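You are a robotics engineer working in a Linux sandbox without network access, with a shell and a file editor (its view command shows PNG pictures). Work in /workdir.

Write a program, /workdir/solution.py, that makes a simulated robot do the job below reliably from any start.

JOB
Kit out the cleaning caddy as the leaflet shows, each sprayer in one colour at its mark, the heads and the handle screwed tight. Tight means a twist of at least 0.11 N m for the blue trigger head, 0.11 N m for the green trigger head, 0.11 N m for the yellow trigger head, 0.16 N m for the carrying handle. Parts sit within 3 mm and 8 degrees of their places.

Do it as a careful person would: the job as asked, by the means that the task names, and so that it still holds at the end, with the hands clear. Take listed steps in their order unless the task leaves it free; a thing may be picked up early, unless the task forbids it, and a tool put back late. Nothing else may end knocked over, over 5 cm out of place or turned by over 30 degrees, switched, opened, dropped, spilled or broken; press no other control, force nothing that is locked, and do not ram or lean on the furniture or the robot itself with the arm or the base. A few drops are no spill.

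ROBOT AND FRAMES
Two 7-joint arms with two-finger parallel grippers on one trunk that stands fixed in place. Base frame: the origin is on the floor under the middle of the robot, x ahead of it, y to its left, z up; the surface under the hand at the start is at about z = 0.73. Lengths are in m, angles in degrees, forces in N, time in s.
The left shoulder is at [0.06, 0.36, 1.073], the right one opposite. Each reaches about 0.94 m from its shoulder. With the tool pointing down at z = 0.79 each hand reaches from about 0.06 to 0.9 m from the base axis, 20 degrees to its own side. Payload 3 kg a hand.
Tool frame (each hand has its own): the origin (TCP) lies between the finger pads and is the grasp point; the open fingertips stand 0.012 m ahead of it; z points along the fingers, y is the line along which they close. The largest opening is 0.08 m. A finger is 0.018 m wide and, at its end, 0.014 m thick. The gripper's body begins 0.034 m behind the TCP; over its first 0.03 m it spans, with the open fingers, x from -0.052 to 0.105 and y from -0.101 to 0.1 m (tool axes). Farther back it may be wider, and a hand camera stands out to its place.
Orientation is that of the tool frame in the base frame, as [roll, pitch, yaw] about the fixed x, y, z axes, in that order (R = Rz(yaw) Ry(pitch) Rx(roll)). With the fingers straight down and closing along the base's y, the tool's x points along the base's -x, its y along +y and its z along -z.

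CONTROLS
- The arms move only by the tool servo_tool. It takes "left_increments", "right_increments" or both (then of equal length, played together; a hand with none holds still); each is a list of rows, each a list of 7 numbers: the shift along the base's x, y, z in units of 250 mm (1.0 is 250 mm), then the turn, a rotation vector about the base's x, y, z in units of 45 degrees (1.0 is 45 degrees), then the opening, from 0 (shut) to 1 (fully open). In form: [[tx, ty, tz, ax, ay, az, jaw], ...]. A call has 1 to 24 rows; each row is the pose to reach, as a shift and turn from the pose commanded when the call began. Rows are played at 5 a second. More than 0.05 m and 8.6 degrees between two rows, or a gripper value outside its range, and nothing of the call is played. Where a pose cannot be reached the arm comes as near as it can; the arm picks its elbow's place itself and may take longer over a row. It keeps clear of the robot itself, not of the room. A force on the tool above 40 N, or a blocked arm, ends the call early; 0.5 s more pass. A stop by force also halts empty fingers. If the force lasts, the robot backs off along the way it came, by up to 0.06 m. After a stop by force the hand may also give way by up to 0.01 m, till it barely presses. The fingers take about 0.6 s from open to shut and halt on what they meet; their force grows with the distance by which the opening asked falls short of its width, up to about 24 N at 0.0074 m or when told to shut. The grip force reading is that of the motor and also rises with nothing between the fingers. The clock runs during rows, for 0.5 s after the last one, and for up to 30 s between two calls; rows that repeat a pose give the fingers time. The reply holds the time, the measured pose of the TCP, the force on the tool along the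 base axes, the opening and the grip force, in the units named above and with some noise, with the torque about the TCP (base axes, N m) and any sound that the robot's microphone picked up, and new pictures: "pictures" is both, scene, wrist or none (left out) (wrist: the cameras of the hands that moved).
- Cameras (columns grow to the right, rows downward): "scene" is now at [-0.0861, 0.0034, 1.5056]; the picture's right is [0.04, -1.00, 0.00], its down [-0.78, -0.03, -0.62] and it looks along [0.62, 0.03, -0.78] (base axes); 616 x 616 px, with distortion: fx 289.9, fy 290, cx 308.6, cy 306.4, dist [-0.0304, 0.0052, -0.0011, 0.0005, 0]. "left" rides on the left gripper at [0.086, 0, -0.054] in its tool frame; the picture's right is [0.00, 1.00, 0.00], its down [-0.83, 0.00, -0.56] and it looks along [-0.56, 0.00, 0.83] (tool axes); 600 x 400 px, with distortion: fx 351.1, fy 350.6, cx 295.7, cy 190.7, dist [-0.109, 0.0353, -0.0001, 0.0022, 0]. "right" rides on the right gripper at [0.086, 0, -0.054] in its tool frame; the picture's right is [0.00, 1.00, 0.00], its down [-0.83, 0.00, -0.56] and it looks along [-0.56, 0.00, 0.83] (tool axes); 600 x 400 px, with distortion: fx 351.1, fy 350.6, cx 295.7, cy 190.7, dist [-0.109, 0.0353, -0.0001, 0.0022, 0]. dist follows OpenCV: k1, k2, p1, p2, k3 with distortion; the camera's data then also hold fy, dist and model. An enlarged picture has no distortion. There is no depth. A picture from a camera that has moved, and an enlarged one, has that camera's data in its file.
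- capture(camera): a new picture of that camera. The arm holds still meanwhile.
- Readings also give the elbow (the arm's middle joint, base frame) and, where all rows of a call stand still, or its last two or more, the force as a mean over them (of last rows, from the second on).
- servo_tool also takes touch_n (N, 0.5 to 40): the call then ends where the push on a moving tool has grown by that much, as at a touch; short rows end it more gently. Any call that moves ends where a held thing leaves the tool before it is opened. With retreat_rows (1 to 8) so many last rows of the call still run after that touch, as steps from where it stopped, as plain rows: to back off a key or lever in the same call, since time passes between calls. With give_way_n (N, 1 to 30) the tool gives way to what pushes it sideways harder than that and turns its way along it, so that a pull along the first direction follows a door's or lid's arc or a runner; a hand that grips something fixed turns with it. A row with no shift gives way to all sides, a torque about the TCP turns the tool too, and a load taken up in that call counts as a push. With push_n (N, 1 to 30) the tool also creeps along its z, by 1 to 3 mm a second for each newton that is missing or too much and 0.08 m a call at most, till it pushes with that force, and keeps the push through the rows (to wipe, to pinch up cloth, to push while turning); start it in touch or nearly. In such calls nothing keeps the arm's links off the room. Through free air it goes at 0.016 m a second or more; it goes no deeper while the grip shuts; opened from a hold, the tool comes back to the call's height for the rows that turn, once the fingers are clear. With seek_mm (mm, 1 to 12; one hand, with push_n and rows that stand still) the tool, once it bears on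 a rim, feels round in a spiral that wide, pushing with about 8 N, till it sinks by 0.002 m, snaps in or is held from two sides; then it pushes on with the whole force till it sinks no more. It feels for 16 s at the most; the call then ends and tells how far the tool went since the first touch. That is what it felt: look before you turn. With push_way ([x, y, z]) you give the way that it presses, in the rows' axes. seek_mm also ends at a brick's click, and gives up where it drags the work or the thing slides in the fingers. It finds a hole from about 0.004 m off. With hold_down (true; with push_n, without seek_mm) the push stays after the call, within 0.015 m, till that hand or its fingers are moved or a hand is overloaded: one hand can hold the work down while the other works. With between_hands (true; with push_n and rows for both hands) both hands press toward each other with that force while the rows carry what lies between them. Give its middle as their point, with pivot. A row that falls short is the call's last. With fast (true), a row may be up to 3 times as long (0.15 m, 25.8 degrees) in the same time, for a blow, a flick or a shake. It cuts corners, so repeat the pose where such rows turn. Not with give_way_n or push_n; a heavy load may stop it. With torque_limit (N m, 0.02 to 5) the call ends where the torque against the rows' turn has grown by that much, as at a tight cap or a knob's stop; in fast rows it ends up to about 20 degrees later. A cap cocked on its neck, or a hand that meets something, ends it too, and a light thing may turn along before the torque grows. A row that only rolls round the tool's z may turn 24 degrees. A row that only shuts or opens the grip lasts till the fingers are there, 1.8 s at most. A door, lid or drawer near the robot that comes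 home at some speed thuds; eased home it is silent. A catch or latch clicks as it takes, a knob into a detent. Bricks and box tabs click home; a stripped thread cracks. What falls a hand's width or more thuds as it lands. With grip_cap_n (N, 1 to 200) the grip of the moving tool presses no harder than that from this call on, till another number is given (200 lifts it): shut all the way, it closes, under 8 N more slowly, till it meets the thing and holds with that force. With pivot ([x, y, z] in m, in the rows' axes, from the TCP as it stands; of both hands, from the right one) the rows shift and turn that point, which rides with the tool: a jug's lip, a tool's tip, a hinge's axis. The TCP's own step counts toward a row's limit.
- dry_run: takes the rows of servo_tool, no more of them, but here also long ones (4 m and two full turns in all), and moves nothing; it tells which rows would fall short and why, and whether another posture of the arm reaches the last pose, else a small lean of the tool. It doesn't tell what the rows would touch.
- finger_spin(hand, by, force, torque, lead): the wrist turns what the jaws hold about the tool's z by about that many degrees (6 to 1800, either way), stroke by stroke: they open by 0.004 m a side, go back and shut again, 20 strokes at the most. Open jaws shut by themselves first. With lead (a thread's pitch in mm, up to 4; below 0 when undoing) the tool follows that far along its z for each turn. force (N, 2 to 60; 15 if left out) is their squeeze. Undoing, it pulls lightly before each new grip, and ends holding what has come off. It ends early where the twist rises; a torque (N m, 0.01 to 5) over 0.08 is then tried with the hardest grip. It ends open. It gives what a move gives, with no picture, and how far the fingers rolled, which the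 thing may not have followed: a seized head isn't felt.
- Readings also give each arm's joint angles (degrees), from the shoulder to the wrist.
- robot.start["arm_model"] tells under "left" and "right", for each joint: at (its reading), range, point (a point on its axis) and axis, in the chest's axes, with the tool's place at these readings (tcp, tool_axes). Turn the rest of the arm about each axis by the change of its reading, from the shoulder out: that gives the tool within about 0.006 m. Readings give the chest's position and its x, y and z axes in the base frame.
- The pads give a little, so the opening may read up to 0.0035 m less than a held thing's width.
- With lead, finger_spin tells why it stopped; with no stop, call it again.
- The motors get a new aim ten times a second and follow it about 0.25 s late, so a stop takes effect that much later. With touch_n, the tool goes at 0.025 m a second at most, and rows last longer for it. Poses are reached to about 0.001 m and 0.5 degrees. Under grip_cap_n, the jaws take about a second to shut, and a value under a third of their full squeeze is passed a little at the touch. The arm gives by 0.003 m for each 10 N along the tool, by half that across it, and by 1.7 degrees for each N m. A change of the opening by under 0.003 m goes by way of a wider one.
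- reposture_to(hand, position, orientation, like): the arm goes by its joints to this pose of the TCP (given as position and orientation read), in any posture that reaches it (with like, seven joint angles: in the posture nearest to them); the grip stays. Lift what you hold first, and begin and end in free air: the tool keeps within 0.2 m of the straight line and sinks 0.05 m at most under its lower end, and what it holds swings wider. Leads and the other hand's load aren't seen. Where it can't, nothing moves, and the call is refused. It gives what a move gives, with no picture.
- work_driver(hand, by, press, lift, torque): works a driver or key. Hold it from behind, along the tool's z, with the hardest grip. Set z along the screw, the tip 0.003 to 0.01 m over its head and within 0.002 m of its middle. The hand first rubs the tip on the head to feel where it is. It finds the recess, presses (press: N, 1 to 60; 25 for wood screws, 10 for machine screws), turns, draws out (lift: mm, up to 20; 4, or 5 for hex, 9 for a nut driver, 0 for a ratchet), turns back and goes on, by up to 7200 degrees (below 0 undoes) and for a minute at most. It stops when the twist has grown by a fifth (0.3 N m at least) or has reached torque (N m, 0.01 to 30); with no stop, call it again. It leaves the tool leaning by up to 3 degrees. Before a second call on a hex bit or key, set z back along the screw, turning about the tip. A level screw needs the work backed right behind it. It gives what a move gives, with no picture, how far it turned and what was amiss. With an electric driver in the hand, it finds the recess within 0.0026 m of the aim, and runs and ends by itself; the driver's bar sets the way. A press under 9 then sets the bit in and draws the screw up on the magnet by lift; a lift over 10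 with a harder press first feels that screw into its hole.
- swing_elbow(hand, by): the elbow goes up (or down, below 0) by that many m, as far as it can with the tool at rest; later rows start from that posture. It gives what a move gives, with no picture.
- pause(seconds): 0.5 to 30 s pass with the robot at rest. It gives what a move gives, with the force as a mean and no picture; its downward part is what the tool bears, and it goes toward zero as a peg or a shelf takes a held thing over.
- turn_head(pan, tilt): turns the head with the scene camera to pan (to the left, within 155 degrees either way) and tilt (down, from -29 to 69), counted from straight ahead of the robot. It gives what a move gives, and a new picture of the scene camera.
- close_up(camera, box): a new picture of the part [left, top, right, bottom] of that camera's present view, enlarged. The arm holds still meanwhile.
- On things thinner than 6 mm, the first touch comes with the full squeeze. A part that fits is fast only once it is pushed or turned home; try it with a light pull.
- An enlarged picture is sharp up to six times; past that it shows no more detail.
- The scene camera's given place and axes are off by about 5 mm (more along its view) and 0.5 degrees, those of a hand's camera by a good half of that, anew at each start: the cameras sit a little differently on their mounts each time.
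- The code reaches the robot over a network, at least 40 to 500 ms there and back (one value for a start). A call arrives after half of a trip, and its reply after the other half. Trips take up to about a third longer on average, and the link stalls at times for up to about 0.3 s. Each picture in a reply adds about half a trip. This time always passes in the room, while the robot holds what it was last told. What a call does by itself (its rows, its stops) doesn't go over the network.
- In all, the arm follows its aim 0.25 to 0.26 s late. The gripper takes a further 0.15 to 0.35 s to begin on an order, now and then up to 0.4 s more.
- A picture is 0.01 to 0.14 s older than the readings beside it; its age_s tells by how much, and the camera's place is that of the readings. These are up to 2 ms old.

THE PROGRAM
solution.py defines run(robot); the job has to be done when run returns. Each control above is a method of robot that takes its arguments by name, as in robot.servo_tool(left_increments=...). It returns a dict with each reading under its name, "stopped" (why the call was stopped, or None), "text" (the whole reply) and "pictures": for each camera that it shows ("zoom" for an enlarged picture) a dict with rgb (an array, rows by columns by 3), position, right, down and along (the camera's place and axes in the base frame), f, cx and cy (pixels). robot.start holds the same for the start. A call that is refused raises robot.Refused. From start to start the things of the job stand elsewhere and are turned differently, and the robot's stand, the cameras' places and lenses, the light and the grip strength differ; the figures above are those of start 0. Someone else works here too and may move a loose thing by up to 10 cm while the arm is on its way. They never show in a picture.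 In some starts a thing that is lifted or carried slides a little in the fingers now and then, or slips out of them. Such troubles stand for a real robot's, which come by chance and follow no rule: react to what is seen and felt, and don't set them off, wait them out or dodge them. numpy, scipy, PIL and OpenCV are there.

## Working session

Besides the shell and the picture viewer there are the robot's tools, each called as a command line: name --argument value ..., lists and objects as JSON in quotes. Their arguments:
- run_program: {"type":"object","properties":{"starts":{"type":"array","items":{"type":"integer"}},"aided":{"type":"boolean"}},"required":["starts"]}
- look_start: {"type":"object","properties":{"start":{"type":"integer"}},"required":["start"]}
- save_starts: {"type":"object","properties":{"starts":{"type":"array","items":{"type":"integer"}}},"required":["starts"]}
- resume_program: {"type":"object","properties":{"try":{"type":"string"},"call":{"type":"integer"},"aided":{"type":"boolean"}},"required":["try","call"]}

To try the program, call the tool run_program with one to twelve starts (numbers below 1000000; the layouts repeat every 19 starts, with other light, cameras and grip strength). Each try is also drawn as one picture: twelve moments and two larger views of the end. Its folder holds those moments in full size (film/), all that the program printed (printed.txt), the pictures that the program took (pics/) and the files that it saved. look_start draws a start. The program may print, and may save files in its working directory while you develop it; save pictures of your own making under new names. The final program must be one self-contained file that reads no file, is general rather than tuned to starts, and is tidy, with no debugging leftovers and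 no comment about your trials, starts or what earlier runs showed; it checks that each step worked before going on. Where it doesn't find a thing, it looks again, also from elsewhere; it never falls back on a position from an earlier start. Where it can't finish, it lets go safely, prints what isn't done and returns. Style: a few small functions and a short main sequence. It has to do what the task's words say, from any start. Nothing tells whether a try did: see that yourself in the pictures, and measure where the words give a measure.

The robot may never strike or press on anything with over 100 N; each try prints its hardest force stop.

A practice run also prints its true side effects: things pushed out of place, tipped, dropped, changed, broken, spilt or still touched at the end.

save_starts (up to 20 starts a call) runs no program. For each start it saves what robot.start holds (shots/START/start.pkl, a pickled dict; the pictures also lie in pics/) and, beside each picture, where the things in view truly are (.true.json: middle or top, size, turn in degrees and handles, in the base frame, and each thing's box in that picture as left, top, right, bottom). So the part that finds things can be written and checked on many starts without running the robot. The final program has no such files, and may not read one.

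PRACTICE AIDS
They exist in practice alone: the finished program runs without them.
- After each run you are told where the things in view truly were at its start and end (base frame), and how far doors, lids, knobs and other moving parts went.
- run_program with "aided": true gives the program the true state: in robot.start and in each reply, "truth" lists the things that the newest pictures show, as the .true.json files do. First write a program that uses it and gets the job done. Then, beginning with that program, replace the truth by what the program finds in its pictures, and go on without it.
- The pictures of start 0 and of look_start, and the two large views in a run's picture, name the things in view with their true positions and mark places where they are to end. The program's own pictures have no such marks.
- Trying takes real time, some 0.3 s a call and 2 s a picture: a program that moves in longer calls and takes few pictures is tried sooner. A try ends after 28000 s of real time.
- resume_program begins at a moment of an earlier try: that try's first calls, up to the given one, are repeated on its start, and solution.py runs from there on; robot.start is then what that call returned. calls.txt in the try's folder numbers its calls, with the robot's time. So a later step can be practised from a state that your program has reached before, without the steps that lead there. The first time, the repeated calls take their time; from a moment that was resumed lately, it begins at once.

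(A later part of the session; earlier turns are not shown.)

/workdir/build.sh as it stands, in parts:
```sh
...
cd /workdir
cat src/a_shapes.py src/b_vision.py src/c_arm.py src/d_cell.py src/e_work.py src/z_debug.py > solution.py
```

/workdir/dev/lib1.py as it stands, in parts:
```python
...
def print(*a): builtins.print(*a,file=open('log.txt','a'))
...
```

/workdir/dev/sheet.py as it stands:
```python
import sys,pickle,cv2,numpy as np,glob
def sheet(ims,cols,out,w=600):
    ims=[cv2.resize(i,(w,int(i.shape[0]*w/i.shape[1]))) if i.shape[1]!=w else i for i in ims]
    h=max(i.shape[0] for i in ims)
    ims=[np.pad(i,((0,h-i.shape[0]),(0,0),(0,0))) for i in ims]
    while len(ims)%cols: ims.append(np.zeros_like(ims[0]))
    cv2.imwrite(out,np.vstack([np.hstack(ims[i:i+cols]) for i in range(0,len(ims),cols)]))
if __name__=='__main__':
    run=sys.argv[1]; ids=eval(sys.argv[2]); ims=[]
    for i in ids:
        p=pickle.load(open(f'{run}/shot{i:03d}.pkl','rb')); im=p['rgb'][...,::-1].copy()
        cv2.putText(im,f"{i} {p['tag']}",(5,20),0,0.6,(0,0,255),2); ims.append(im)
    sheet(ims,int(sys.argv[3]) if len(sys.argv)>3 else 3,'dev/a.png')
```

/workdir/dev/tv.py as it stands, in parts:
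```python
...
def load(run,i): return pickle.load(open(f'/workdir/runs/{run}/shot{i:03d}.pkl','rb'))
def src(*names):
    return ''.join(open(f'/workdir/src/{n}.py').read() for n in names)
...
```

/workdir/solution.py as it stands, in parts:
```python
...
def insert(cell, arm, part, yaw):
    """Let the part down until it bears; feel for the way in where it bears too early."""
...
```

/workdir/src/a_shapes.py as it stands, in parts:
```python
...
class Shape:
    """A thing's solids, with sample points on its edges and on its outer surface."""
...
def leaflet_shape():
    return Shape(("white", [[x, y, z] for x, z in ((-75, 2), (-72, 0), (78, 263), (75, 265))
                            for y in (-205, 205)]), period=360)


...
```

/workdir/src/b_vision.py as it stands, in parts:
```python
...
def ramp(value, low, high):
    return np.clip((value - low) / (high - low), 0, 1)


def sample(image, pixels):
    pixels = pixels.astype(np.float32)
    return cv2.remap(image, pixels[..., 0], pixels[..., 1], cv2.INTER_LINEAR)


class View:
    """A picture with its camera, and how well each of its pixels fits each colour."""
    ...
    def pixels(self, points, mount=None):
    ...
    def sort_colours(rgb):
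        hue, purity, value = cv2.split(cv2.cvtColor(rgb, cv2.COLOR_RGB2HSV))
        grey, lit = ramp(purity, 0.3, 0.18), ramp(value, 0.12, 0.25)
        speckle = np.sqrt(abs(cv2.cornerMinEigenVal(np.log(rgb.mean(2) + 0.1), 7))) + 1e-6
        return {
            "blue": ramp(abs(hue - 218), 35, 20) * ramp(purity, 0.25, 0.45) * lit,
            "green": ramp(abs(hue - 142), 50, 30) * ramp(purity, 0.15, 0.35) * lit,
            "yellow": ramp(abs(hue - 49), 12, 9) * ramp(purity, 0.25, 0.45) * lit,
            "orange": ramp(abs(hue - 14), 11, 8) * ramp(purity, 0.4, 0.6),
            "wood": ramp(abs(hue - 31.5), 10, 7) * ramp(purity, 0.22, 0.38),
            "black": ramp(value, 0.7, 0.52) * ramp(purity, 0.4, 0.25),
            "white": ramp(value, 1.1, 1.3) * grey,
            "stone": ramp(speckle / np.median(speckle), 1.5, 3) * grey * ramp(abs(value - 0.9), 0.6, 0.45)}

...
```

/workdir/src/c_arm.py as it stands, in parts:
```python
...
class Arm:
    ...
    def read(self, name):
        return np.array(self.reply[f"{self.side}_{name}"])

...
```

```bash
cd /workdir && cat src/d_cell.py
```

```text
# ---------------------------------------------------------------- the work place

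class Part(Thing):
    """A thing to be mounted on base, with its foot at seat (mm, in the base's frame).

    grip is the height (mm) at which it is grasped, widths its width (mm) there for each yaw of the
    hand that suits it (None: any), and depth how far (mm) it slides in or on.
    """

    def __init__(self, name, shape, grip, widths, base, seat, depth, thread=None):
        super().__init__(name, shape)
        self.grip, self.widths, self.depth = grip / 1000, widths, depth / 1000
        self.base, self.seat, self.thread = base, np.array(seat) / 1000, thread

    def width(self, yaw):
        """The width between fingers that are turned by yaw against the part."""
        return self.widths[None if None in self.widths else round(yaw / 90) % 2 * 90] / 1000

    def grasp(self, pose, yaw, lean):
        return np.r_[carry(pose, self.grip * UP) + (tip_depth(lean) - tip_depth(0)) * UP, yaw, lean]


Thread = namedtuple("Thread", "turn travel twist")  # degrees and m until it is tight; N m to apply
Plan = namedtuple("Plan", "cost arm pick_yaw place_yaw lean")
WHOLE_TABLE = ((0.16, 1.1), (-0.72, 0.72))
LEANS = (0, 12, -12, 24, -24, 34, -34, 44)


class Cell:
    """The two arms and what is known of the things on the table."""

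    def __init__(self, robot):
        self.robot, self.arms = robot, [Arm(robot, "left"), Arm(robot, "right")]
        self.leaflet, self.rack = Thing("leaflet", leaflet_shape()), Thing("rack", rack_shape())
        self.caddy = caddy = Thing("caddy", caddy_shape())
        bottles = [Part(f"{c} bottle", bottle_shape(c), 95, {None: 26}, caddy, (*SOCKETS[c], 8), 22) for c in COLOURS]
        pairs = list(zip(COLOURS, bottles))
        rings = [Part(f"{c} neck ring", ring_shape(c), 14, {None: 36}, b, (0, 0, 78), 26) for c, b in pairs]
        self.tubes = [Part(f"dip tube of the {c} bottle", tube_shape(), 105.5, {None: 11}, b, (0, 0, 14), 90)
                      for c, b in pairs]
        heads = [Part(f"{c} trigger head", head_shape(c), 44, {0: 20}, b, (0, 0, 90), 14, Thread(735, 0.005, 0.22))
                 for c, b in pairs]
        handle = Part("handle", handle_shape(), 148, {0: 17}, caddy, (*STUD, 30), 12, Thread(1435, 0.005, 0.28))
        brush = Part("brush", brush_shape(), 52, {None: 30}, caddy, (*BRUSH_POCKET, 8), 22)
        pumice = Part("pumice", pumice_shape(), 35.5, {0: 34, 90: 59}, caddy, (*PUMICE_POCKET, 8), 22)
        funnel = Part("funnel", funnel_shape(), 52, {None: 11}, caddy, (*BOSS, 30), 8)
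        self.steps = [bottles, rings, self.tubes, heads, [handle], [brush, pumice, funnel]]
        self.loose = [self.leaflet, caddy, self.rack, handle, *heads, *bottles, funnel, brush, *rings, pumice]
        self.trunk = np.vstack([lathe(*[(0.11, z) for z in np.arange(0.74, 1.2, 0.02)], at=arm.shoulder)
                                for arm in self.arms])

    def others(self, *leave_out):
        return [t for t in self.loose + self.tubes if t.place is not None and t not in leave_out]

    def cloud(self, *leave_out):
        return np.vstack([self.trunk] + [carry(t.pose, t.shape.cloud) for t in self.others(*leave_out)])

    def goal(self, part):
        """Where the part is to be let down; a screwed one then still has its thread to go."""
        turn, travel = part.thread[:2] if part.thread else (0, 0)
        return frame(carry(part.base.pose, part.seat) + travel * UP, yaw_of(self.caddy.pose) + turn)

    # ------------------------------------------------------------ getting about

    def route(self, arm, goal):
        """Waypoints to the goal: back along the fingers, across at a clear height, and in again."""
        cloud, held = self.cloud(arm.held), arm.held
        hang = 0.015 if held is None else max(held.grip, 0.015)

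        def clear(aim):
            gap = arm.gaps(aim, 0.08 if held is None else 0.04, cloud).min()
            return min(gap, 1 if held is None else part_gap(held, tool_frame(aim) @ held.place, cloud)) > 0.02

        for height in np.arange(TABLE + 0.125 + hang, 1.2, 0.02):
            start, end = backed(arm.aim, height), backed(goal, height)
            count = int(max(np.linalg.norm((end - start)[:3]) / 0.025, abs(end[3] - start[3]) / 12)) + 2
            if all(clear(aim) for aim in np.linspace(start, end, count)):
                break
        return [start, end, goal]

    def travel(self, arm, goal, *first, look=False):
        """Take the arm to the goal by way of first, with the other arm out of the way."""
        for other in self.arms:
            if other is not arm and other.aim[1] * other.outwards < 0.42:
                other.move(*self.route(other, self.parking(other)))
        here = arm.aim
        arm.aim = first[-1] if first else here
        waypoints, arm.aim = self.route(arm, goal), here
        stopped = arm.move(*first, *waypoints, look=look)
        if stopped:
            raise Trouble(stopped)

    @staticmethod
    def parking(arm):
        return np.array([0.48, 0.52 * arm.outwards, 1.1, -60 * arm.outwards, 0])

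    # ------------------------------------------------------------ finding things

    def glance(self, arm, aim):
        arm.opening = arm.opening if arm.held else 0.08
        self.travel(arm, aim, look=True)
        return arm.view()

    def recognise(self, thing, views, area=WHOLE_TABLE):
        """Seek a thing on the table in these views; where it isn't seen, nothing changes."""
        before, others = (thing.carrier, thing.place), self.others(thing)
        if search(thing, views, others, area) > 0.3 and fit(thing, views, others, reach=(12, 8, 5, 3, 2)) > 0.3:
            return True
        thing.carrier, thing.place = before
        return False

    def calibrate(self, arm, views):
        """Find how the hand's camera sits on its mount, from pictures of the caddy taken all round it."""
        middle = carry(self.caddy.pose, 0.03 * UP)
        for yaw, distance, lean in ((85, 0.31, 0), (0, 0.29, 20), (-85, 0.31, 0)):
            aim = sighting(middle, distance, arm.bearing(middle) - yaw * arm.outwards, lean)
            while arm.gaps(aim, 0.08, self.cloud()).min() < 0.03:
                aim = raised(aim, 0.02)
            views.append(self.glance(arm, aim))
        slack = (10, 10, 0, 0, 0, 2, 3, 3, 3, 0.4, 0.4, 0.4, 0.3)
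        if fit(self.caddy, views, self.others(self.caddy), slack, reach=(8, 6, 4, 3, 2, 1.5, 1, 1)) < 0.3:
            raise Trouble("the caddy is not seen clearly")
        arm.mount = views[0].mount

    def overview(self):
        """Two enlarged pictures of the table from the scene camera, set right by the caddy."""
        whole, views = View(self.robot.start["pictures"]["scene"]), []
        hands = [finger for arm in self.arms for finger in arm.fingers()]
        for y in ((-0.08, 0.62), (-0.62, 0.08)):
            pixels = whole.pixels(np.vstack([box([0.22], y, [TABLE]), box([0.95], y, [TABLE + 0.2])]))
            limits = np.clip([pixels.min(0), pixels.max(0)], 0, whole.size - 1).astype(int)
            reply = self.robot.close_up(camera="scene", box=limits.ravel().tolist())
            views.append(View(reply["pictures"]["zoom"], fingers=hands))
        return views

    def survey(self):
        """Look over the table with all three cameras, calibrate them, and find every thing."""
        seen = {arm: [self.glance(arm, aim) for aim in lookouts(arm)[:3]] for arm in self.arms}
        scene = self.overview()
        views = scene + [view for arm in self.arms for view in seen[arm]]
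        for thing in (self.leaflet, self.caddy):
            if not self.recognise(thing, views):
                self.find(thing)
        for arm in self.arms[::-1]:
            self.calibrate(arm, seen[arm])
            views += seen[arm][3:]
        fit(self.caddy, scene, [], (0, 0, 0, 0, 0, 0, 4, 4, 6, 0.5, 0.5, 0.5, 0), reach=(20, 15, 10, 6, 4, 3))
        for thing in self.loose[2:]:
            self.recognise(thing, views)
        for thing in self.loose[2:]:
            if thing.place is None:
                self.find(thing)
        for tube, x in zip(self.tubes, (-0.05, 0, 0.05)):
            tube.carrier, tube.place = self.rack, frame((x, 0, 0.016))

    def find(self, thing):
        """Look for a thing from one place after another, the nearest to where it was last seen first."""
        spots = [(arm, aim) for arm in self.arms for aim in lookouts(arm)]
        if thing.place is not None:
            spots.sort(key=lambda spot: np.linalg.norm(sighted(spot[1]) - thing.pose[:3, 3]))
        views = []
        for arm, aim in spots:
            views.append(self.glance(arm, aim))
            if self.recognise(thing, views):
                return
        raise Trouble(f"the {thing.name} is nowhere to be seen")

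    def spot(self, thing, view):
        """Measure a thing in a close view, and seek it anew where it is no longer in its place."""
        before, others = thing.place, self.others(thing)
        slack = STANDING if thing.carrier is None else (3, 3, 2, 2, 2, 3)
        if fit(thing, [view], others, slack) > 0.45 and self.shows(thing, view) > 0:
            return True
        thing.place = before
        near = thing.pose[:2, 3:] + [-0.15, 0.15]
        return thing.carrier is None and self.recognise(thing, [view], near) and fit(thing, [view], others) > 0.45

    def shows(self, thing, view):
        """From -1 to 1: how well the colours in the view bear out that the thing is in its place."""
        maps = evidence(view, thing, [t for t in self.others(thing) if t is not thing.carrier])
        return likeness(thing, view, maps, thing.pose[None], halo=False)[0]


def lookouts(arm):
    """Aims from which the hand's camera sees a good part of the table."""
    spots = [(0.42, 0.26, 0, 24), (0.74, 0.26, 0, 6), (0.5, 0.33, -60, 0), (0.4, 0.05, -50, 10), (0.4, 0.42, 50, 10),
             (0.68, 0.1, -80, 10), (0.68, 0.4, 70, 10), (0.3, 0.2, 0, 40)]
    return [sighting(np.array([x, y * arm.outwards, TABLE]), 0.48, yaw * arm.outwards, lean) for x, y, yaw, lean in spots]


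def sighted(aim):
    return carry(tool_frame(aim), CAMERA + 0.48 * SIGHT)


def part_gap(part, pose, cloud):
    local = carry(np.linalg.inv(pose), cloud[np.linalg.norm(cloud - pose[:3, 3], axis=1) < 0.22])
    return min(s.distance(local).min(initial=1) for s in part.shape.solids)
```

```bash
cd /workdir && cat src/e_work.py src/z_debug.py; cat dev/tv.py dev/t_search.py dev/t_plan.py
```

```text
# ---------------------------------------------------------------- choosing a grasp

def strain(cell, arm, part, pose, yaw, lean, clouds, rise):
    """How awkward it is to hold the part at pose in this way and to lift it away (inf: impossible)."""
    grasp = part.grasp(pose, yaw, lean)
    free = raised(grasp, rise)
    path = [grasp, free, backed(free, free[2] + 0.04), backed(free, TABLE + 0.16 + part.grip)]
    cost = max(arm.posture(aim)[1] for aim in path)
    if cost == np.inf:
        return cost
    opening = part.width(yaw - yaw_of(pose)) + 0.016
    gaps = np.min([arm.gaps(aim, opening, clouds[0]) for aim in path[:2]], axis=0)
    if lean:
        grip = np.linalg.inv(tool_frame(grasp)) @ pose
        gaps = np.r_[gaps, min(part_gap(part, tool_frame(aim) @ grip, clouds[1])
                               for aim in np.linspace(free, path[3], 7)[1:])]
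    return np.inf if gaps.min() < 0.004 else cost + np.sum(np.maximum(2.2 - gaps / 0.01, 0) ** 2)


def plan_move(cell, part, goal, leans=LEANS):
    """The easiest way to take the part from where it is to the goal, or None."""
    best, clouds = Plan(np.inf, *[None] * 4), [cell.cloud(part)] * 2
    turn, period = yaw_of(goal) - yaw_of(part.pose), part.shape.period or 15
    holds = range(0, 360, 15) if None in part.widths else [y + half for y in part.widths for half in (0, 180)]
    for lean, arm in itertools.product(leans, cell.arms):
        base = (abs(lean) / 14) ** 1.5 + (0 if arm.aim[1] * arm.outwards < 0.42 else 0.7)
        if base >= best.cost:
            continue
        taking = lru_cache(None)(lambda yaw: strain(cell, arm, part, part.pose, yaw, lean, clouds, lift_of(part)))
        putting = lru_cache(None)(lambda yaw: strain(cell, arm, part, goal, yaw, lean, clouds, part.depth + 0.006))
        for pick_yaw in [wrap(yaw_of(part.pose) + hold) + lap for hold in holds for lap in (-360, 0, 360)]:
            if abs(pick_yaw) > 270 or base + taking(pick_yaw) >= best.cost:
                continue
            for place_yaw in np.arange(wrap(pick_yaw + turn, period) - 360, 360, period).round(6):
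                cost = base + taking(pick_yaw) + (abs(place_yaw - pick_yaw) + abs(pick_yaw - arm.aim[3])) / 200
                if cost < best.cost and cost + putting(place_yaw) < best.cost:
                    best = Plan(cost + putting(place_yaw), arm, pick_yaw, place_yaw, lean)
    return best if best.arm else None


def lift_of(part):
    """How far the part has to rise straight up to come free."""
    return 0.012 if part.carrier is None else part.depth + 0.008


# ---------------------------------------------------------------- picking and placing

def take(cell, part, plan):
    """Grasp the part. Return False where it has moved, so that the grasp must be planned anew."""
    arm, planned = plan.arm, part.pose
    hold = plan.pick_yaw - yaw_of(planned)
    width = part.width(hold)

    def grasp():
        turn = wrap(yaw_of(part.pose) - yaw_of(planned)) if part.shape.period else 0
        return part.grasp(part.pose, plan.pick_yaw + turn, plan.lean)

    def hover():
        return backed(grasp(), grasp()[2] + 0.04)

    def stays(within):
        was, view = grasp(), arm.view()
        if part.carrier is cell.rack and not cell.spot(cell.rack, view) or not cell.spot(part, view):
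            return None
        return np.linalg.norm((grasp() - was)[:3]) < within and abs(grasp()[3] - was[3]) < 12

    arm.opening = min(width + 0.016, 0.08)
    cell.travel(arm, hover(), look=True)
    there = stays(0.008)
    if there:
        touched = arm.move(hover(), grasp(), step=0.005, touch_n=6, look=True)
        there = not (touched and arm.aim[2] > grasp()[2] + 0.003) and stays(0.003)
        if not there:
            arm.move(backed(arm.aim, arm.aim[2] + 0.04))
    if there is None:
        cell.find(part.carrier if part.carrier is cell.rack else part)
    if not there:
        return False
    arm.play(arm.rest(0.0))
    if abs(arm.read("opening") - width) > 0.004:
        let_go(arm, width)
        return False
    part.rest_on(arm)
    part.place[1, 3] -= carry(part.place, part.grip * UP)[1]
    arm.held = part
    return True


def let_go(arm, width, look=False):
    """Open the fingers and draw them back."""
    clear = raised(arm.aim, 0.005)
    rows = arm.rest(min(width + 0.014, 0.08)) + arm.stretch(clear) + arm.stretch(backed(clear, clear[2] + 0.04), 0.02)
    arm.held = None
    arm.play(rows, look)


def holding(arm, part, goal, yaw):
    """The aim, near this yaw, at which the held part is at the goal."""
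    near = tool_frame(np.r_[arm.aim[:3], yaw, arm.aim[4]]) @ part.place
    period = part.shape.period
    spin = yaw_of(near) + (wrap(yaw_of(goal) - yaw_of(near), period) if period else 0)
    aim = aim_of(frame(goal[:3, 3], spin) @ np.linalg.inv(part.place), yaw)
    aim[:3] += goal[:3, 3] - (tool_frame(aim) @ part.place)[:3, 3]
    return aim


def check_grip(cell, arm, part, view):
    """Measure how the part sits in the fingers, where it may have slid."""
    before = part.place
    for reach in (REACH, (12, 8) + REACH):
        part.place = before
        if fit(part, [view], cell.others(part), (3, 0.3, 4, 0.3, 4, 0.5), arm.pose, reach) > 0.45:
            return
    part.place = before


def line_up(cell, arm, part, yaw):
    """Bring the part's foot just over its place, by what the camera shows of both."""
    for _ in range(3):
        view = arm.view()
        if not cell.spot(cell.caddy, view):
            raise Trouble("the caddy has moved")
        if part.base is not cell.caddy:
            fit(part.base, [view], cell.others(part.base), (1, 1, 0, 0, 0, 0), reach=REACH[1:])
        check_grip(cell, arm, part, view)
        goal = cell.goal(part)
        aim = raised(holding(arm, part, goal, yaw), part.depth + 0.006)
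        rough = np.linalg.norm((aim - arm.aim)[:3]) > 0.003 or np.abs(aim - arm.aim)[3:].max() > 2
        arm.move(aim, step=0.01, look=rough)
        if not rough:
            break
    miss = (goal - part.pose)[:2, 3]
    return np.r_[np.clip(miss, -0.0015, 0.0015) * 0.7, 0, 0, 0]


def insert(cell, arm, part, yaw):
    """Let the part down until it bears; feel for the way in where it bears too early."""
    def height():
        return (part.pose - cell.goal(part))[2, 3]

    for _ in range(3):
        trim = line_up(cell, arm, part, yaw)
        above = arm.aim
        if part.depth > 0.05:
            arm.move(raised(arm.aim + trim, -0.016), step=0.005, touch_n=3) or arm.move(raised(arm.aim, 0.01 - height()), step=0.02)
            trim = 0
        if arm.reply["stopped"] is None or "row's line" not in arm.reply["stopped"]:
            arm.move(arm.aim + trim, raised(arm.aim + trim, -height() - 0.002), step=0.005, touch_n=4)
        if height() > 0.003:
            arm.play(arm.rest() * 2, push_n=6, seek_mm=3, push_way=[0, 0, -1])
        if abs(arm.read("opening")) < 0.003:
            raise Trouble("the held thing left the tool")
        if height() < 0.003:
            return
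        arm.move(raised(arm.aim, above[2] - arm.aim[2]), look=True)
    raise Trouble(f"the {part.name} does not go in")


def screw(cell, arm, part):
    """Turn the part down its thread, half a turn to a stroke, until it is tight."""
    thread, axis, width = part.thread, cell.goal(part)[:3, 3], float(arm.read("opening"))
    lowest = arm.bearing(axis) + arm.roll_range[0] + 30
    turned, stopped = 0, None
    while turned < thread.turn + 400:
        start = arm.aim.copy()
        quick = max(lowest, min(start[3], start[3] + turned - thread.turn + 40))
        for yaw, pace in ((quick, 15), (lowest, 4 if turned < thread.turn + 60 else 8)):
            if yaw < arm.aim[3] - 0.5 and not stopped:
                rows = arm.rest() + arm.stretch(np.r_[arm.aim[:3], yaw, 0], turn=pace)
                stopped = arm.play(rows, push_n=4, torque_limit=0.12)
        turned += start[3] - arm.aim[3]
        if stopped:
            break
        sunk = thread.travel * min(turned / thread.turn, 1)
        again = np.r_[axis + (part.grip - sunk) * UP, arm.aim[3] + 180, 0]
        rows = arm.rest(width + 0.028) + arm.stretch(np.r_[again[:3] + 0.03 * UP, arm.aim[3], 0]) + arm.rest()
        rows += arm.stretch(raised(again, 0.03), turn=22.5) + arm.rest() + arm.stretch(again, 0.015) + arm.rest(0.0)
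        if arm.play(rows) or abs(arm.read("opening") - width) > 0.003:
            raise Trouble(f"the {part.name} could not be grasped again")
    twists = [0]
    while stopped and len(twists) < 12 and min(twists[-2:]) < thread.twist and twists[-1] < thread.twist + 0.1:
        arm.play(arm.stretch(np.r_[arm.aim[:3], arm.aim[3] - 2.5, 0]) + arm.rest())
        twists.append(arm.read("ft_torque")[2])
    note("screwed", part.name, turned, twists)
    return max(twists) >= thread.twist and turned > 0.6 * thread.turn


def settle(cell, arm, part):
    """Let go of the part and measure whether it sits in its place."""
    part.rest_on(part.base)
    yaw = yaw_of(part.pose)
    seat = frame(carry(part.base.pose, part.seat), yaw)
    part.pose = seat
    let_go(arm, float(arm.read("opening")), look=True)
    view = arm.view()
    cell.spot(cell.caddy, view)
    seat = part.pose
    quality = fit(part, [view], cell.others(part), (3, 3, 3, 3, 3, 10))
    off = (part.pose - seat)[:3, 3]
    note("settled", part.name, quality, off * 1000, tilt_of(part.pose), wrap(yaw_of(part.pose) - yaw_of(cell.caddy.pose)))
    if quality < 0.35 or np.linalg.norm(off) > 0.0045 or tilt_of(part.pose) > 6:
        return False
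    part.pose = frame(seat[:3, 3], yaw_of(part.pose))
    fit(part, [view], cell.others(part), (1, 1, 0, 0, 0, 3), reach=REACH[2:])
    return True


def mount(cell, part):
    """Fetch a part and fit it, trying again when something goes amiss."""
    for _ in range(5):
        plan = plan_move(cell, part, cell.goal(part), (0,) if part.thread else LEANS)
        note("plan", part.name, plan and (plan.arm.side, plan.cost, plan[2:]))
        if plan is None:
            raise Trouble(f"no grasp suits the {part.name}")
        arm, lift = plan.arm, lift_of(part)
        if not take(cell, part, plan):
            continue
        over = raised(holding(arm, part, cell.goal(part), plan.place_yaw), part.depth + 0.006)
        cell.travel(arm, over, raised(arm.aim, lift), look=True)
        insert(cell, arm, part, plan.place_yaw)
        tight = screw(cell, arm, part) if part.thread else True
        if settle(cell, arm, part) and tight:
            return
        raise Trouble(f"the {part.name} is not seated")
    raise Trouble(f"the {part.name} could not be fitted")


def run(robot):
    cell = Cell(robot)
    todo = [part for step in cell.steps for part in step]
    try:
        cell.survey()
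        while todo:
            mount(cell, todo[0])
            todo.pop(0)
    except Trouble as trouble:
        print(f"Stopped: {trouble}. Not done: {', '.join(part.name for part in todo)}.")
        return
    for arm in cell.arms:
        arm.move(*cell.route(arm, cell.parking(arm)))


# ======== development only
import pickle, time, traceback
np.set_printoptions(precision=2, suppress=True, linewidth=200)
_S = dict(n=0, clock=0, truth={})
def _fmt(a):
    if isinstance(a, (float, np.floating)): return f"{a:.2f}"
    if isinstance(a, (tuple, list)): return "(" + " ".join(_fmt(x) for x in a) + ")"
    return str(a)
def note(*a):
    with open("log.txt", "a") as f: f.write(f"[{_S['n']} {_S['clock']:.0f}] " + " ".join(_fmt(x) for x in a) + "\n")
def _err(thing):
    key = thing.name.replace(" bottle", "-banded bottle") if "tube" not in thing.name else "dip tube"
    T = [t for t in _S["truth"].get("now", []) if key in t["name"]]
    if not T: return ""
    mid = (thing.shape.corners.max(0) + thing.shape.corners.min(0)) / 2
    if "caddy" in key: mid[2] = 0.021
    c = carry(thing.pose, mid); t = min(T, key=lambda t: np.linalg.norm(c - t["centre"]))
    y = wrap(yaw_of(thing.pose) - t["yaw"], thing.shape.period) if thing.shape.period else 0
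    return f"ERR {((c - t['centre']) * 1000).round(1)} yaw {y:.1f} tilt {tilt_of(thing.pose):.1f}/{t['tilt']}"
_fit, _search, _run, _shows = fit, search, run, Cell.shows
def fit(thing, views, others, slack=STANDING, about=None, reach=REACH):
    a = thing.pose; q = _fit(thing, views, others, slack, about, reach)
    note("  fit", thing.name, len(views), "q", q, "d", ((thing.pose - a)[:3, 3] * 1000).round(1), _err(thing), views[0].mount if len(slack) > 6 else "")
    with open("fits.pkl", "ab") as f:
        pickle.dump(dict(n=_S["n"], name=thing.name, start=a, end=thing.pose, slack=slack, about=about, reach=reach, q=q, views=[(v.call, v.mount, [x.pose for x in v.fingers]) for v in views], others=[(o.name, o.pose) for o in others]), f)
    return q
def search(thing, views, others, area, *a):
    s = _search(thing, views, others, area, *a); note("  search", thing.name, len(views), s); return s
def _shows2(self, thing, view):
    s = _shows(self, thing, view); note("  shows", thing.name, s); return s
Cell.shows = _shows2
_vinit = View.__init__
def _vinit2(self, picture, *a, **k):
    _vinit(self, picture, *a, **k); self.call = picture.get("call", 0)
View.__init__ = _vinit2
class _Spy:
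    def __init__(s, robot):
        s.robot, s.start, s.Refused = robot, robot.start, robot.Refused
        pickle.dump(dict(robot.start), open("call0000.pkl", "wb"))
    def __getattr__(s, name):
        def call(**k):
            r = getattr(s.robot, name)(**k); _S["n"] += 1; _S["clock"] = r.get("clock", _S["clock"])
            if r.get("truth"): _S["truth"]["now"] = r["truth"]
            side = "left" if "left_increments" in k else "right" if "right_increments" in k else None
            for p in r.get("pictures", {}).values(): p["call"] = _S["n"]
            keep = dict(r); keep["args"] = (name, k)
            keep["pictures"] = {c: {**p, "rgb": cv2.imencode(".png", p["rgb"])[1]} for c, p in r.get("pictures", {}).items()}
            pickle.dump(keep, open(f"call{_S['n']:04d}.pkl", "wb"))
            if side:
                extra = [l for l in r["text"].split("\n") if not l.startswith(("left", "right", "chest", "head", "clock", "stopped in", "stops so"))]
                note(side[0].upper(), len(k[side + "_increments"]), {a: b for a, b in k.items() if a in ("touch_n", "push_n", "seek_mm")} or "", "p", r[side + "_position"], "o", r[side + "_orientation"], "F", r[side + "_force"], "Tz", r[side + "_ft_torque"][2], "w", f'{r[side + "_opening"]*1000:.1f}', "q", [int(x) for x in r[side + "_joint angles"]], (r["stopped"] or "")[15:80], extra or "")
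            return r
        return call
_fmt0 = _fmt
def _fmt(a):
    if isinstance(a, list) and len(a) == 3 and all(isinstance(x, float) for x in a): return str(a).replace(" ", "")
    return _fmt0(a)
def run(robot):
    t = time.process_time()
    try: _run(_Spy(robot))
    except Exception: note(traceback.format_exc()); print(traceback.format_exc()[-600:])
    note("cpu", time.process_time() - t)
import sys,pickle,glob,time
sys.path.insert(0,'/workdir/dev')
import numpy as np
np.set_printoptions(precision=2,suppress=True,linewidth=170)
def load(run,i): return pickle.load(open(f'/workdir/runs/{run}/shot{i:03d}.pkl','rb'))
def src(*names):
    return ''.join(open(f'/workdir/src/{n}.py').read() for n in names)
def truth_pose(t,g):
    p=np.array([*t['centre'][:2],t['foot_top_z'][0]])
    if 'head' in t['name']: p[:2]+=0.0085*np.array([np.cos(np.radians(t['yaw'])),np.sin(np.radians(t['yaw']))])
    return g['frame'](p,t['yaw'])
def shape_for(name,g,cache={}):
    if name not in cache:
        c=name.replace('-',' ').split()[0]
        for k in ('bottle','ring','head'):
            if k in name: cache[name]=g[k+'_shape'](c)
        for k in ('caddy','tube','funnel','brush','pumice','handle','rack','leaflet'):
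            if k in name and name not in cache: cache[name]=g[k+'_shape']()
    return cache[name]
def true_things(start,g):
    T=json.load(open(f'/workdir/shots/{start}/pics/000_scene.true.json'))['things']; out=[]
    for t in T:
        if 'leaflet' in t['name'] or 'rack' in t['name'] or 'handle' in t['name']: continue
        x=g['Thing'](t['name'],shape_for(t['name'],g)); x.pose=truth_pose(t,g); out.append(x)
    return out
import json,cv2
def draw(p,view,things,g,s=2,flip=False):
    im=cv2.resize(p['rgb'][...,::-1],None,fx=s,fy=s,interpolation=cv2.INTER_CUBIC)
    for t in things:
        if t.place is None: continue
        pts,_=g['outline'](view,t,[o for o in things if o is not t and o.place is not None])
        for u in view.pixels(pts): cv2.circle(im,tuple(((u+0.5)*s-0.5).round().astype(int)),0 if s<3 else 1,(255,0,255),-1)
    return im
import sys; sys.path.insert(0,'dev')
from tv import *
exec(src('a_shapes','b_vision')); g=globals()
import sheet
def finger_things(p,gap=0.08):
    out=[]
    for sg in (-1,1):
        t=Thing('finger',FING); t.pose=frame(p['tcp'],axes=p['R'])@frame((0,sg*gap/2,0),0 if sg>0 else 180); out.append(t)
    return out
FING=Shape((None,box((-9.5,9.5),(0,15),(12,-9))),(None,np.vstack([box((-9.5,9.5),(4,15),[-9]),box((-11,11),(14,27),(-24,-45))])))
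names=['leaflet','caddy','rack','handle']+[c+k for k in('-banded bottle',' trigger head') for c in COLOURS]+['funnel','brush']+[c+' neck ring' for c in COLOURS]+['pumice']
ims=[]
for s in eval(sys.argv[1]):
    P=[load(f'011_start{s}',i) for i in (2,3,6,7)]
    V=[View(p,fingers=finger_things(p)) for p in P]
    T=true_things(s,g); found=[]; out=[]; t0=time.process_time()
    for n in names:
        t=Thing(n,shape_for(n,g)); sc=search(t,V,found,((0.18,1.1),(-0.7,0.7)))
        if t.place is None: out.append(f'{n}:NONE'); continue
        q=fit(t,V,found,reach=(12,8,5,3,2)); found.append(t)
        tr=[x for x in T if n in x.name]
        e=''
        if tr:
            d=np.linalg.norm((t.pose-tr[0].pose)[:3,3])*1000; a=wrap(yaw_of(t.pose)-yaw_of(tr[0].pose),t.shape.period) if t.shape.period else 0
            e=f' {d:.0f}mm {a:.0f}d'+(' !!!!' if d>10 or abs(a)>6 else '')
        out.append(f'{n[:1]+n.split()[-1][:4]} {sc:.1f}/{q:.2f}{e}')
    print(s,round(time.process_time()-t0,1),'|'.join(out))
    ims+=[draw(p,v,found,g,1) for p,v in zip(P[2:],V[2:])]
sheet.sheet(ims,4,'dev/a.png',480)
# offline: plan all moves in every layout, from true places
import sys; sys.path.insert(0,'dev')
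from tv import *
exec(src('a_shapes','b_vision','c_arm','d_cell','e_work')); g=globals()
import os
class Fake:
    def __init__(s,st): s.start=st
def make(s):
    st=pickle.load(open(f'shots/{s}/start.pkl','rb')); cell=Cell(Fake(st))
    T=true_things(s,g)
    for sib in (s+19,s+38):
        if os.path.exists(f'shots/{sib}'): T+=[t for t in true_things(sib,g) if 'tube' not in t.name]
    for t in cell.loose:
        m=[x for x in T if t.name.replace(' bottle','-banded bottle') in x.name]
        if m: t.pose=m[0].pose
    tubes=[t for t in T if 'tube' in t.name]
    cell.rack.pose=frame(np.r_[np.mean([t.pose[:2,3] for t in tubes],0),TABLE],yaw_of(tubes[0].pose))
    for tube,x in zip(cell.tubes,(-0.05,0,0.05)): tube.carrier,tube.place=cell.rack,frame((x,0,0.016))
    return st,cell
if __name__=='__main__':
  ims=[]; X={}
  for s in range(19):
    st,cell=make(s)
    V=[View(st['pictures']['scene'])]
    if s<12: V+=[View(load(f'011_start{s}',i)) for i in (4,5)]
    out=[]
    for t in (cell.leaflet,cell.steps[4][0]):
        o=[x for x in cell.others(t)]
        sc=search(t,V,o,WHOLE_TABLE); q=fit(t,V,o,reach=(20,12,8,5,3)); out.append((t.name,round(sc,2),round(q,2),t.pose[:2,3],round(yaw_of(t.pose))))
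        X[s,t.name]=t.pose
    print(s,out,[t.name for t in cell.loose if t.place is None])
    ims.append(draw(st['pictures']['scene'],V[0],[cell.leaflet,cell.steps[4][0]],g,1)[100:380,150:470])
  pickle.dump(X,open('dev/extra.pkl','wb'))
  import sheet; sheet.sheet(ims,5,'dev/a.png',380)
```

View /workdir/start0/pics/000_scene.png

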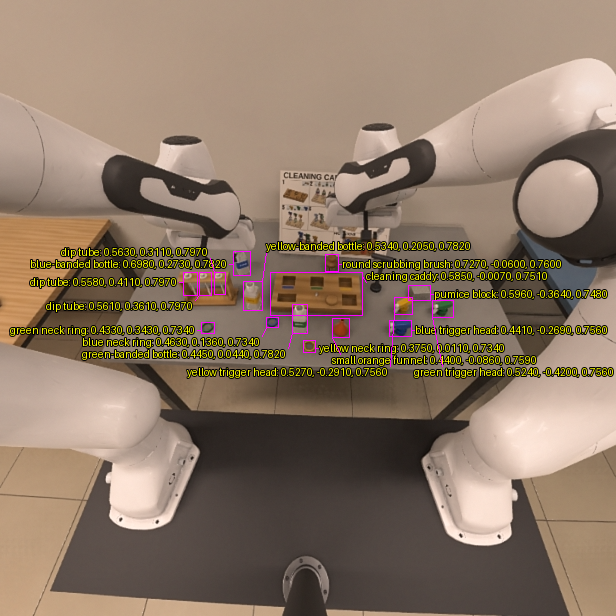

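```bash
cd /workdir && cat dev/sheet.py; nproc; free -g; ls shots; ls runs/011_start0 | head -50; python -c "
import json
T=json.load(open('shots/3/pics/000_scene.true.json'))
for t in T['things']: print(t['name'],t['centre'],t['yaw'])
print([k for k in T])
"
```

```text
import sys,pickle,cv2,numpy as np,glob
def sheet(ims,cols,out,w=600):
    ims=[cv2.resize(i,(w,int(i.shape[0]*w/i.shape[1]))) if i.shape[1]!=w else i for i in ims]
    h=max(i.shape[0] for i in ims)
    ims=[np.pad(i,((0,h-i.shape[0]),(0,0),(0,0))) for i in ims]
    while len(ims)%cols: ims.append(np.zeros_like(ims[0]))
    cv2.imwrite(out,np.vstack([np.hstack(ims[i:i+cols]) for i in range(0,len(ims),cols)]))
if __name__=='__main__':
    run=sys.argv[1]; ids=eval(sys.argv[2]); ims=[]
    for i in ids:
        p=pickle.load(open(f'{run}/shot{i:03d}.pkl','rb')); im=p['rgb'][...,::-1].copy()
        cv2.putText(im,f"{i} {p['tag']}",(5,20),0,0.6,(0,0,255),2); ims.append(im)
    sheet(ims,int(sys.argv[3]) if len(sys.argv)>3 else 3,'dev/a.png')
2
               total        used        free      shared  buff/cache   available
Mem:               3           0           3           0           0           3
Swap:              0           0           0
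0
1
10
1000
11
12
13
14
15
16
17
18
19
2
20
21
22
29
3
4
5
5003
6
7
8
9
calls.txt
film
film.png
log.txt
pics
printed.txt
shot001.pkl
shot002.pkl
shot003.pkl
shot004.pkl
shot005.pkl
shot006.pkl
shot007.pkl
shot008.pkl
shot009.pkl
shot010.pkl
shot011.pkl
shot012.pkl
shot013.pkl
shot014.pkl
shot015.pkl
shot016.pkl
shot017.pkl
shot018.pkl
shot019.pkl
shot020.pkl
shot021.pkl
shot022.pkl
solution.py
cleaning caddy [0.452, -0.004, 0.751] 97.0
blue-banded bottle [0.649, 0.155, 0.782] 58.0
blue neck ring [0.309, 0.353, 0.734] 146.0
dip tube [0.599, 0.368, 0.797] -93.0
green-banded bottle [0.686, 0.268, 0.782] 102.0
green neck ring [0.449, 0.502, 0.734] -132.0
dip tube [0.596, 0.318, 0.797] -93.0
yellow-banded bottle [0.386, 0.405, 0.782] -20.0
yellow neck ring [0.415, 0.286, 0.734] -7.0
dip tube [0.593, 0.268, 0.797] -93.0
pumice block [0.546, -0.394, 0.748] -50.0
round scrubbing brush [0.638, 0.035, 0.76] 87.0
small orange funnel [0.673, -0.392, 0.759] -92.0
blue trigger head [0.349, -0.254, 0.756] 103.0
green trigger head [0.407, -0.38, 0.756] 156.0
yellow trigger head [0.457, -0.244, 0.756] 40.0
['time_s', 'things']
```

```bash
cd /workdir && cat > dev/t1.py <<'E'
import sys; sys.path.insert(0,'dev')
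from tv import *
import sheet
ims=[]
for s in range(19):
    st=pickle.load(open(f'shots/{s}/start.pkl','rb'))
    im=st['pictures']['scene']['rgb'][...,::-1][130:400,110:510].copy()
    cv2.putText(im,str(s),(5,20),0,0.7,(0,0,255),2); ims.append(im)
sheet.sheet(ims,4,'dev/a.png',400)
E
python dev/t1.py; sed -n 1,80p runs/011_start1/solution.py | grep -n "shot\|move\|close" | head -30
```

```text
20:            N[0]+=1; pickle.dump(p,open(f'shot{N[0]:03d}.pkl','wb'))
55:        g.call('close_up','tile',camera='scene',box=[int(v) for v in b])
66:    g.go('headside','wrist',right=looking(h,0.2,19,-30)); g.call('close_up','headside',camera='right',box=[200,125,400,258])
68:    g.go('headrear','wrist',right=looking(h,0.22,109,-20)); g.call('close_up','headrear',camera='right',box=[200,125,400,258])
71:    g.go('brush','wrist',right=looking([0.727,-0.06,0.76],0.3,0,-15)); g.call('close_up','brush',camera='right',box=[225,141,375,241])
```

View /workdir/dev/a.png

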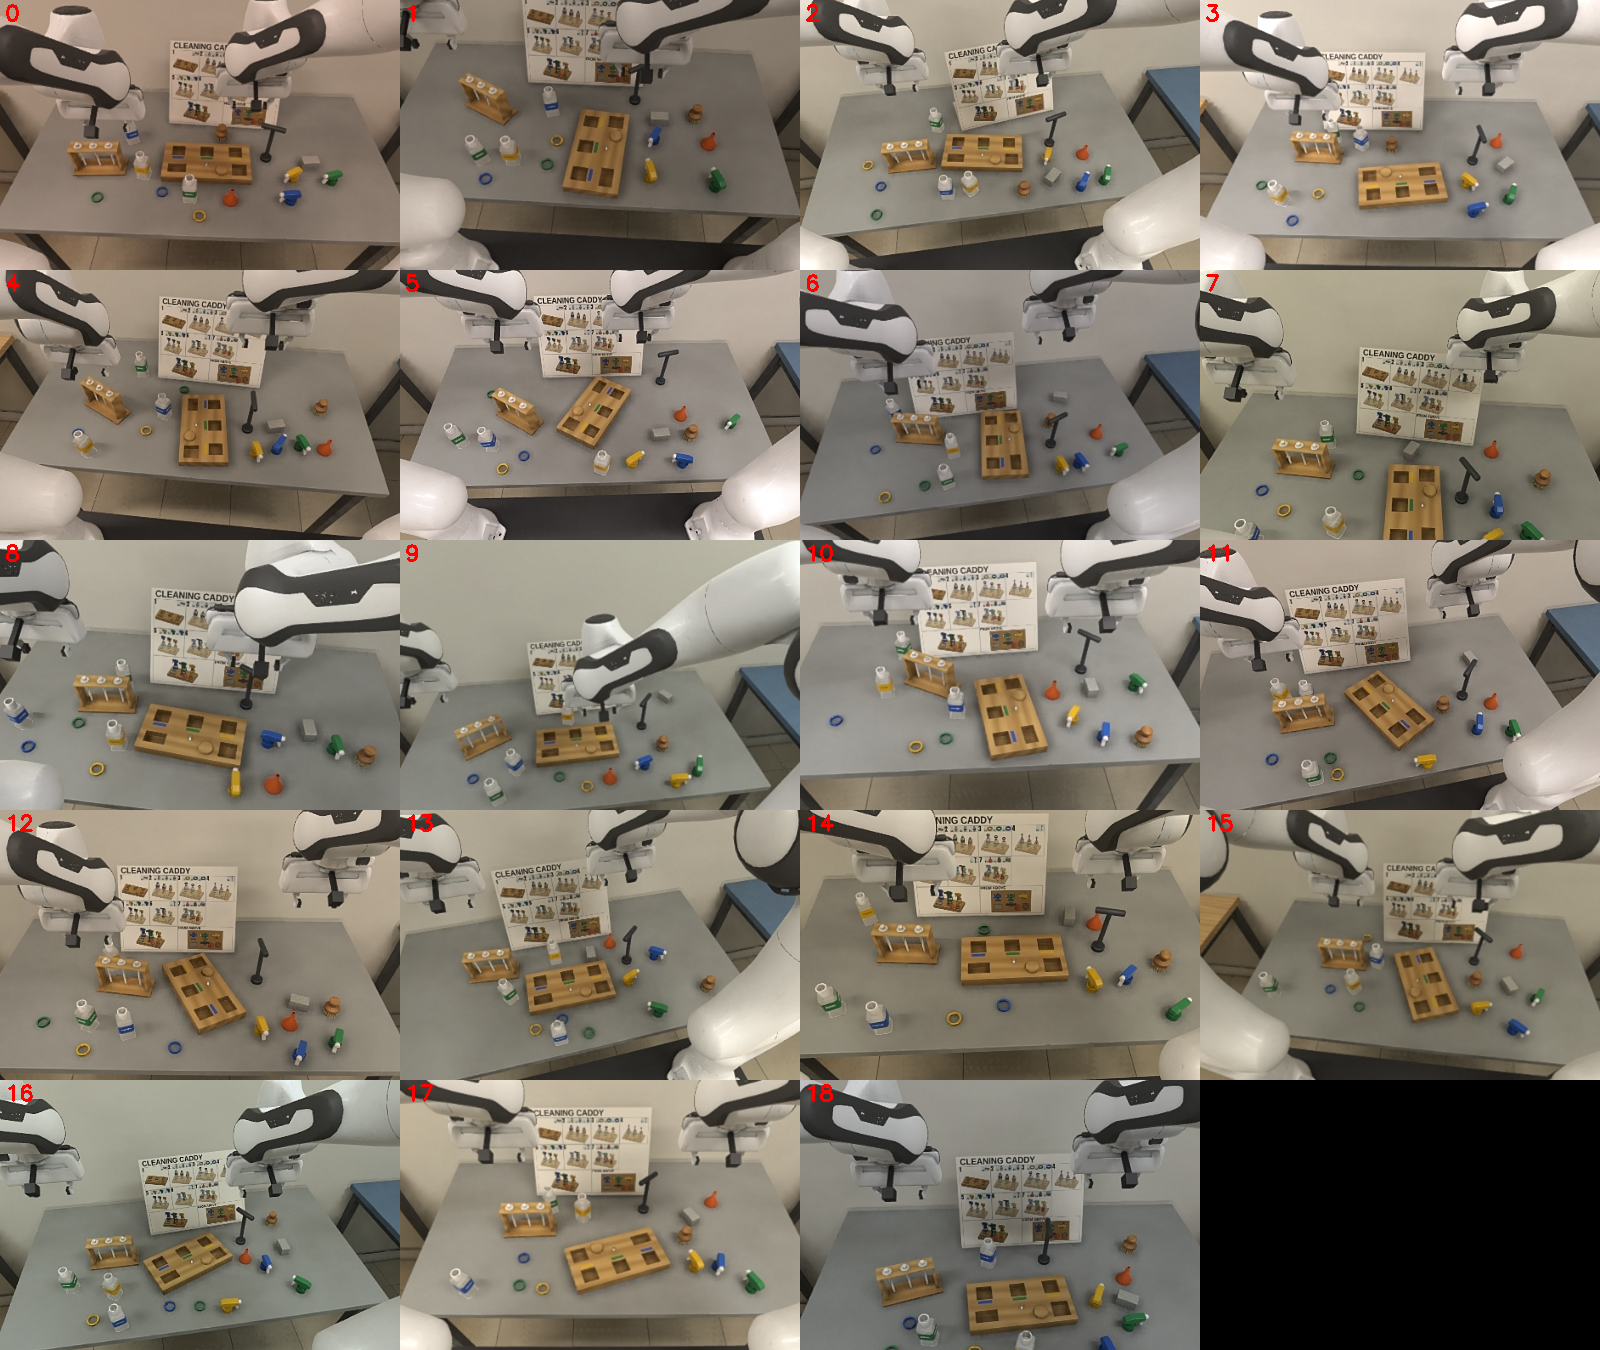

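```bash
cd /workdir && python - <<'E'
import re
s=open('src/b_vision.py').read()
s=s.replace('''    pixels = pixels.astype(np.float32)
    return cv2.remap(image, pixels[..., 0], pixels[..., 1], cv2.INTER_LINEAR)
''','''    batches = np.array_split(pixels.astype(np.float32), len(pixels) // 30000 + 1)
    return np.vstack([cv2.remap(image, batch, None, cv2.INTER_LINEAR) for batch in batches])
''')
s=s.replace('''        return {
            "blue"''','''        white, patch = ramp(value, 1.1, 1.3) * grey, np.ones((25, 25), np.uint8)
        ink = cv2.morphologyEx(np.log(value + 0.1), cv2.MORPH_BLACKHAT, patch[:7, :7]) > 0.15
        return {
            "blue"''')
s=s.replace('''            "white": ramp(value, 1.1, 1.3) * grey,
''','''            "white": white,
            "print": ramp(cv2.blur(1.0 * ink, patch.shape), 0.02, 0.08) * cv2.morphologyEx(white, cv2.MORPH_CLOSE, patch),
''')
open('src/b_vision.py','w').write(s)
s=open('src/a_shapes.py').read()
s=s.replace('''Shape(("white", [[x, y, z] for x, z in ((-75, 2)''','''Shape(("print", [[x, y, z] for x, z in ((-75, 2)''')
open('src/a_shapes.py','w').write(s)
E
cat > dev/t1.py <<'E'
import sys; sys.path.insert(0,'dev')
from tv import *
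exec(src('a_shapes','b_vision')); g=globals()
import sheet
ims=[]
for s,i in ((1,4),(6,5),(9,6),(3,2),(10,7),(5,3)):
    p=load(f'011_start{s}',i); v=View(p)
    im=p['rgb'][...,::-1].copy()
    im[...,2]=np.maximum(im[...,2],(v.colours['print']*255).astype(np.uint8))
    ims.append(im)
sheet.sheet(ims,3,'dev/a.png',450)
E
python dev/t1.py
```

```text
(no output)
```

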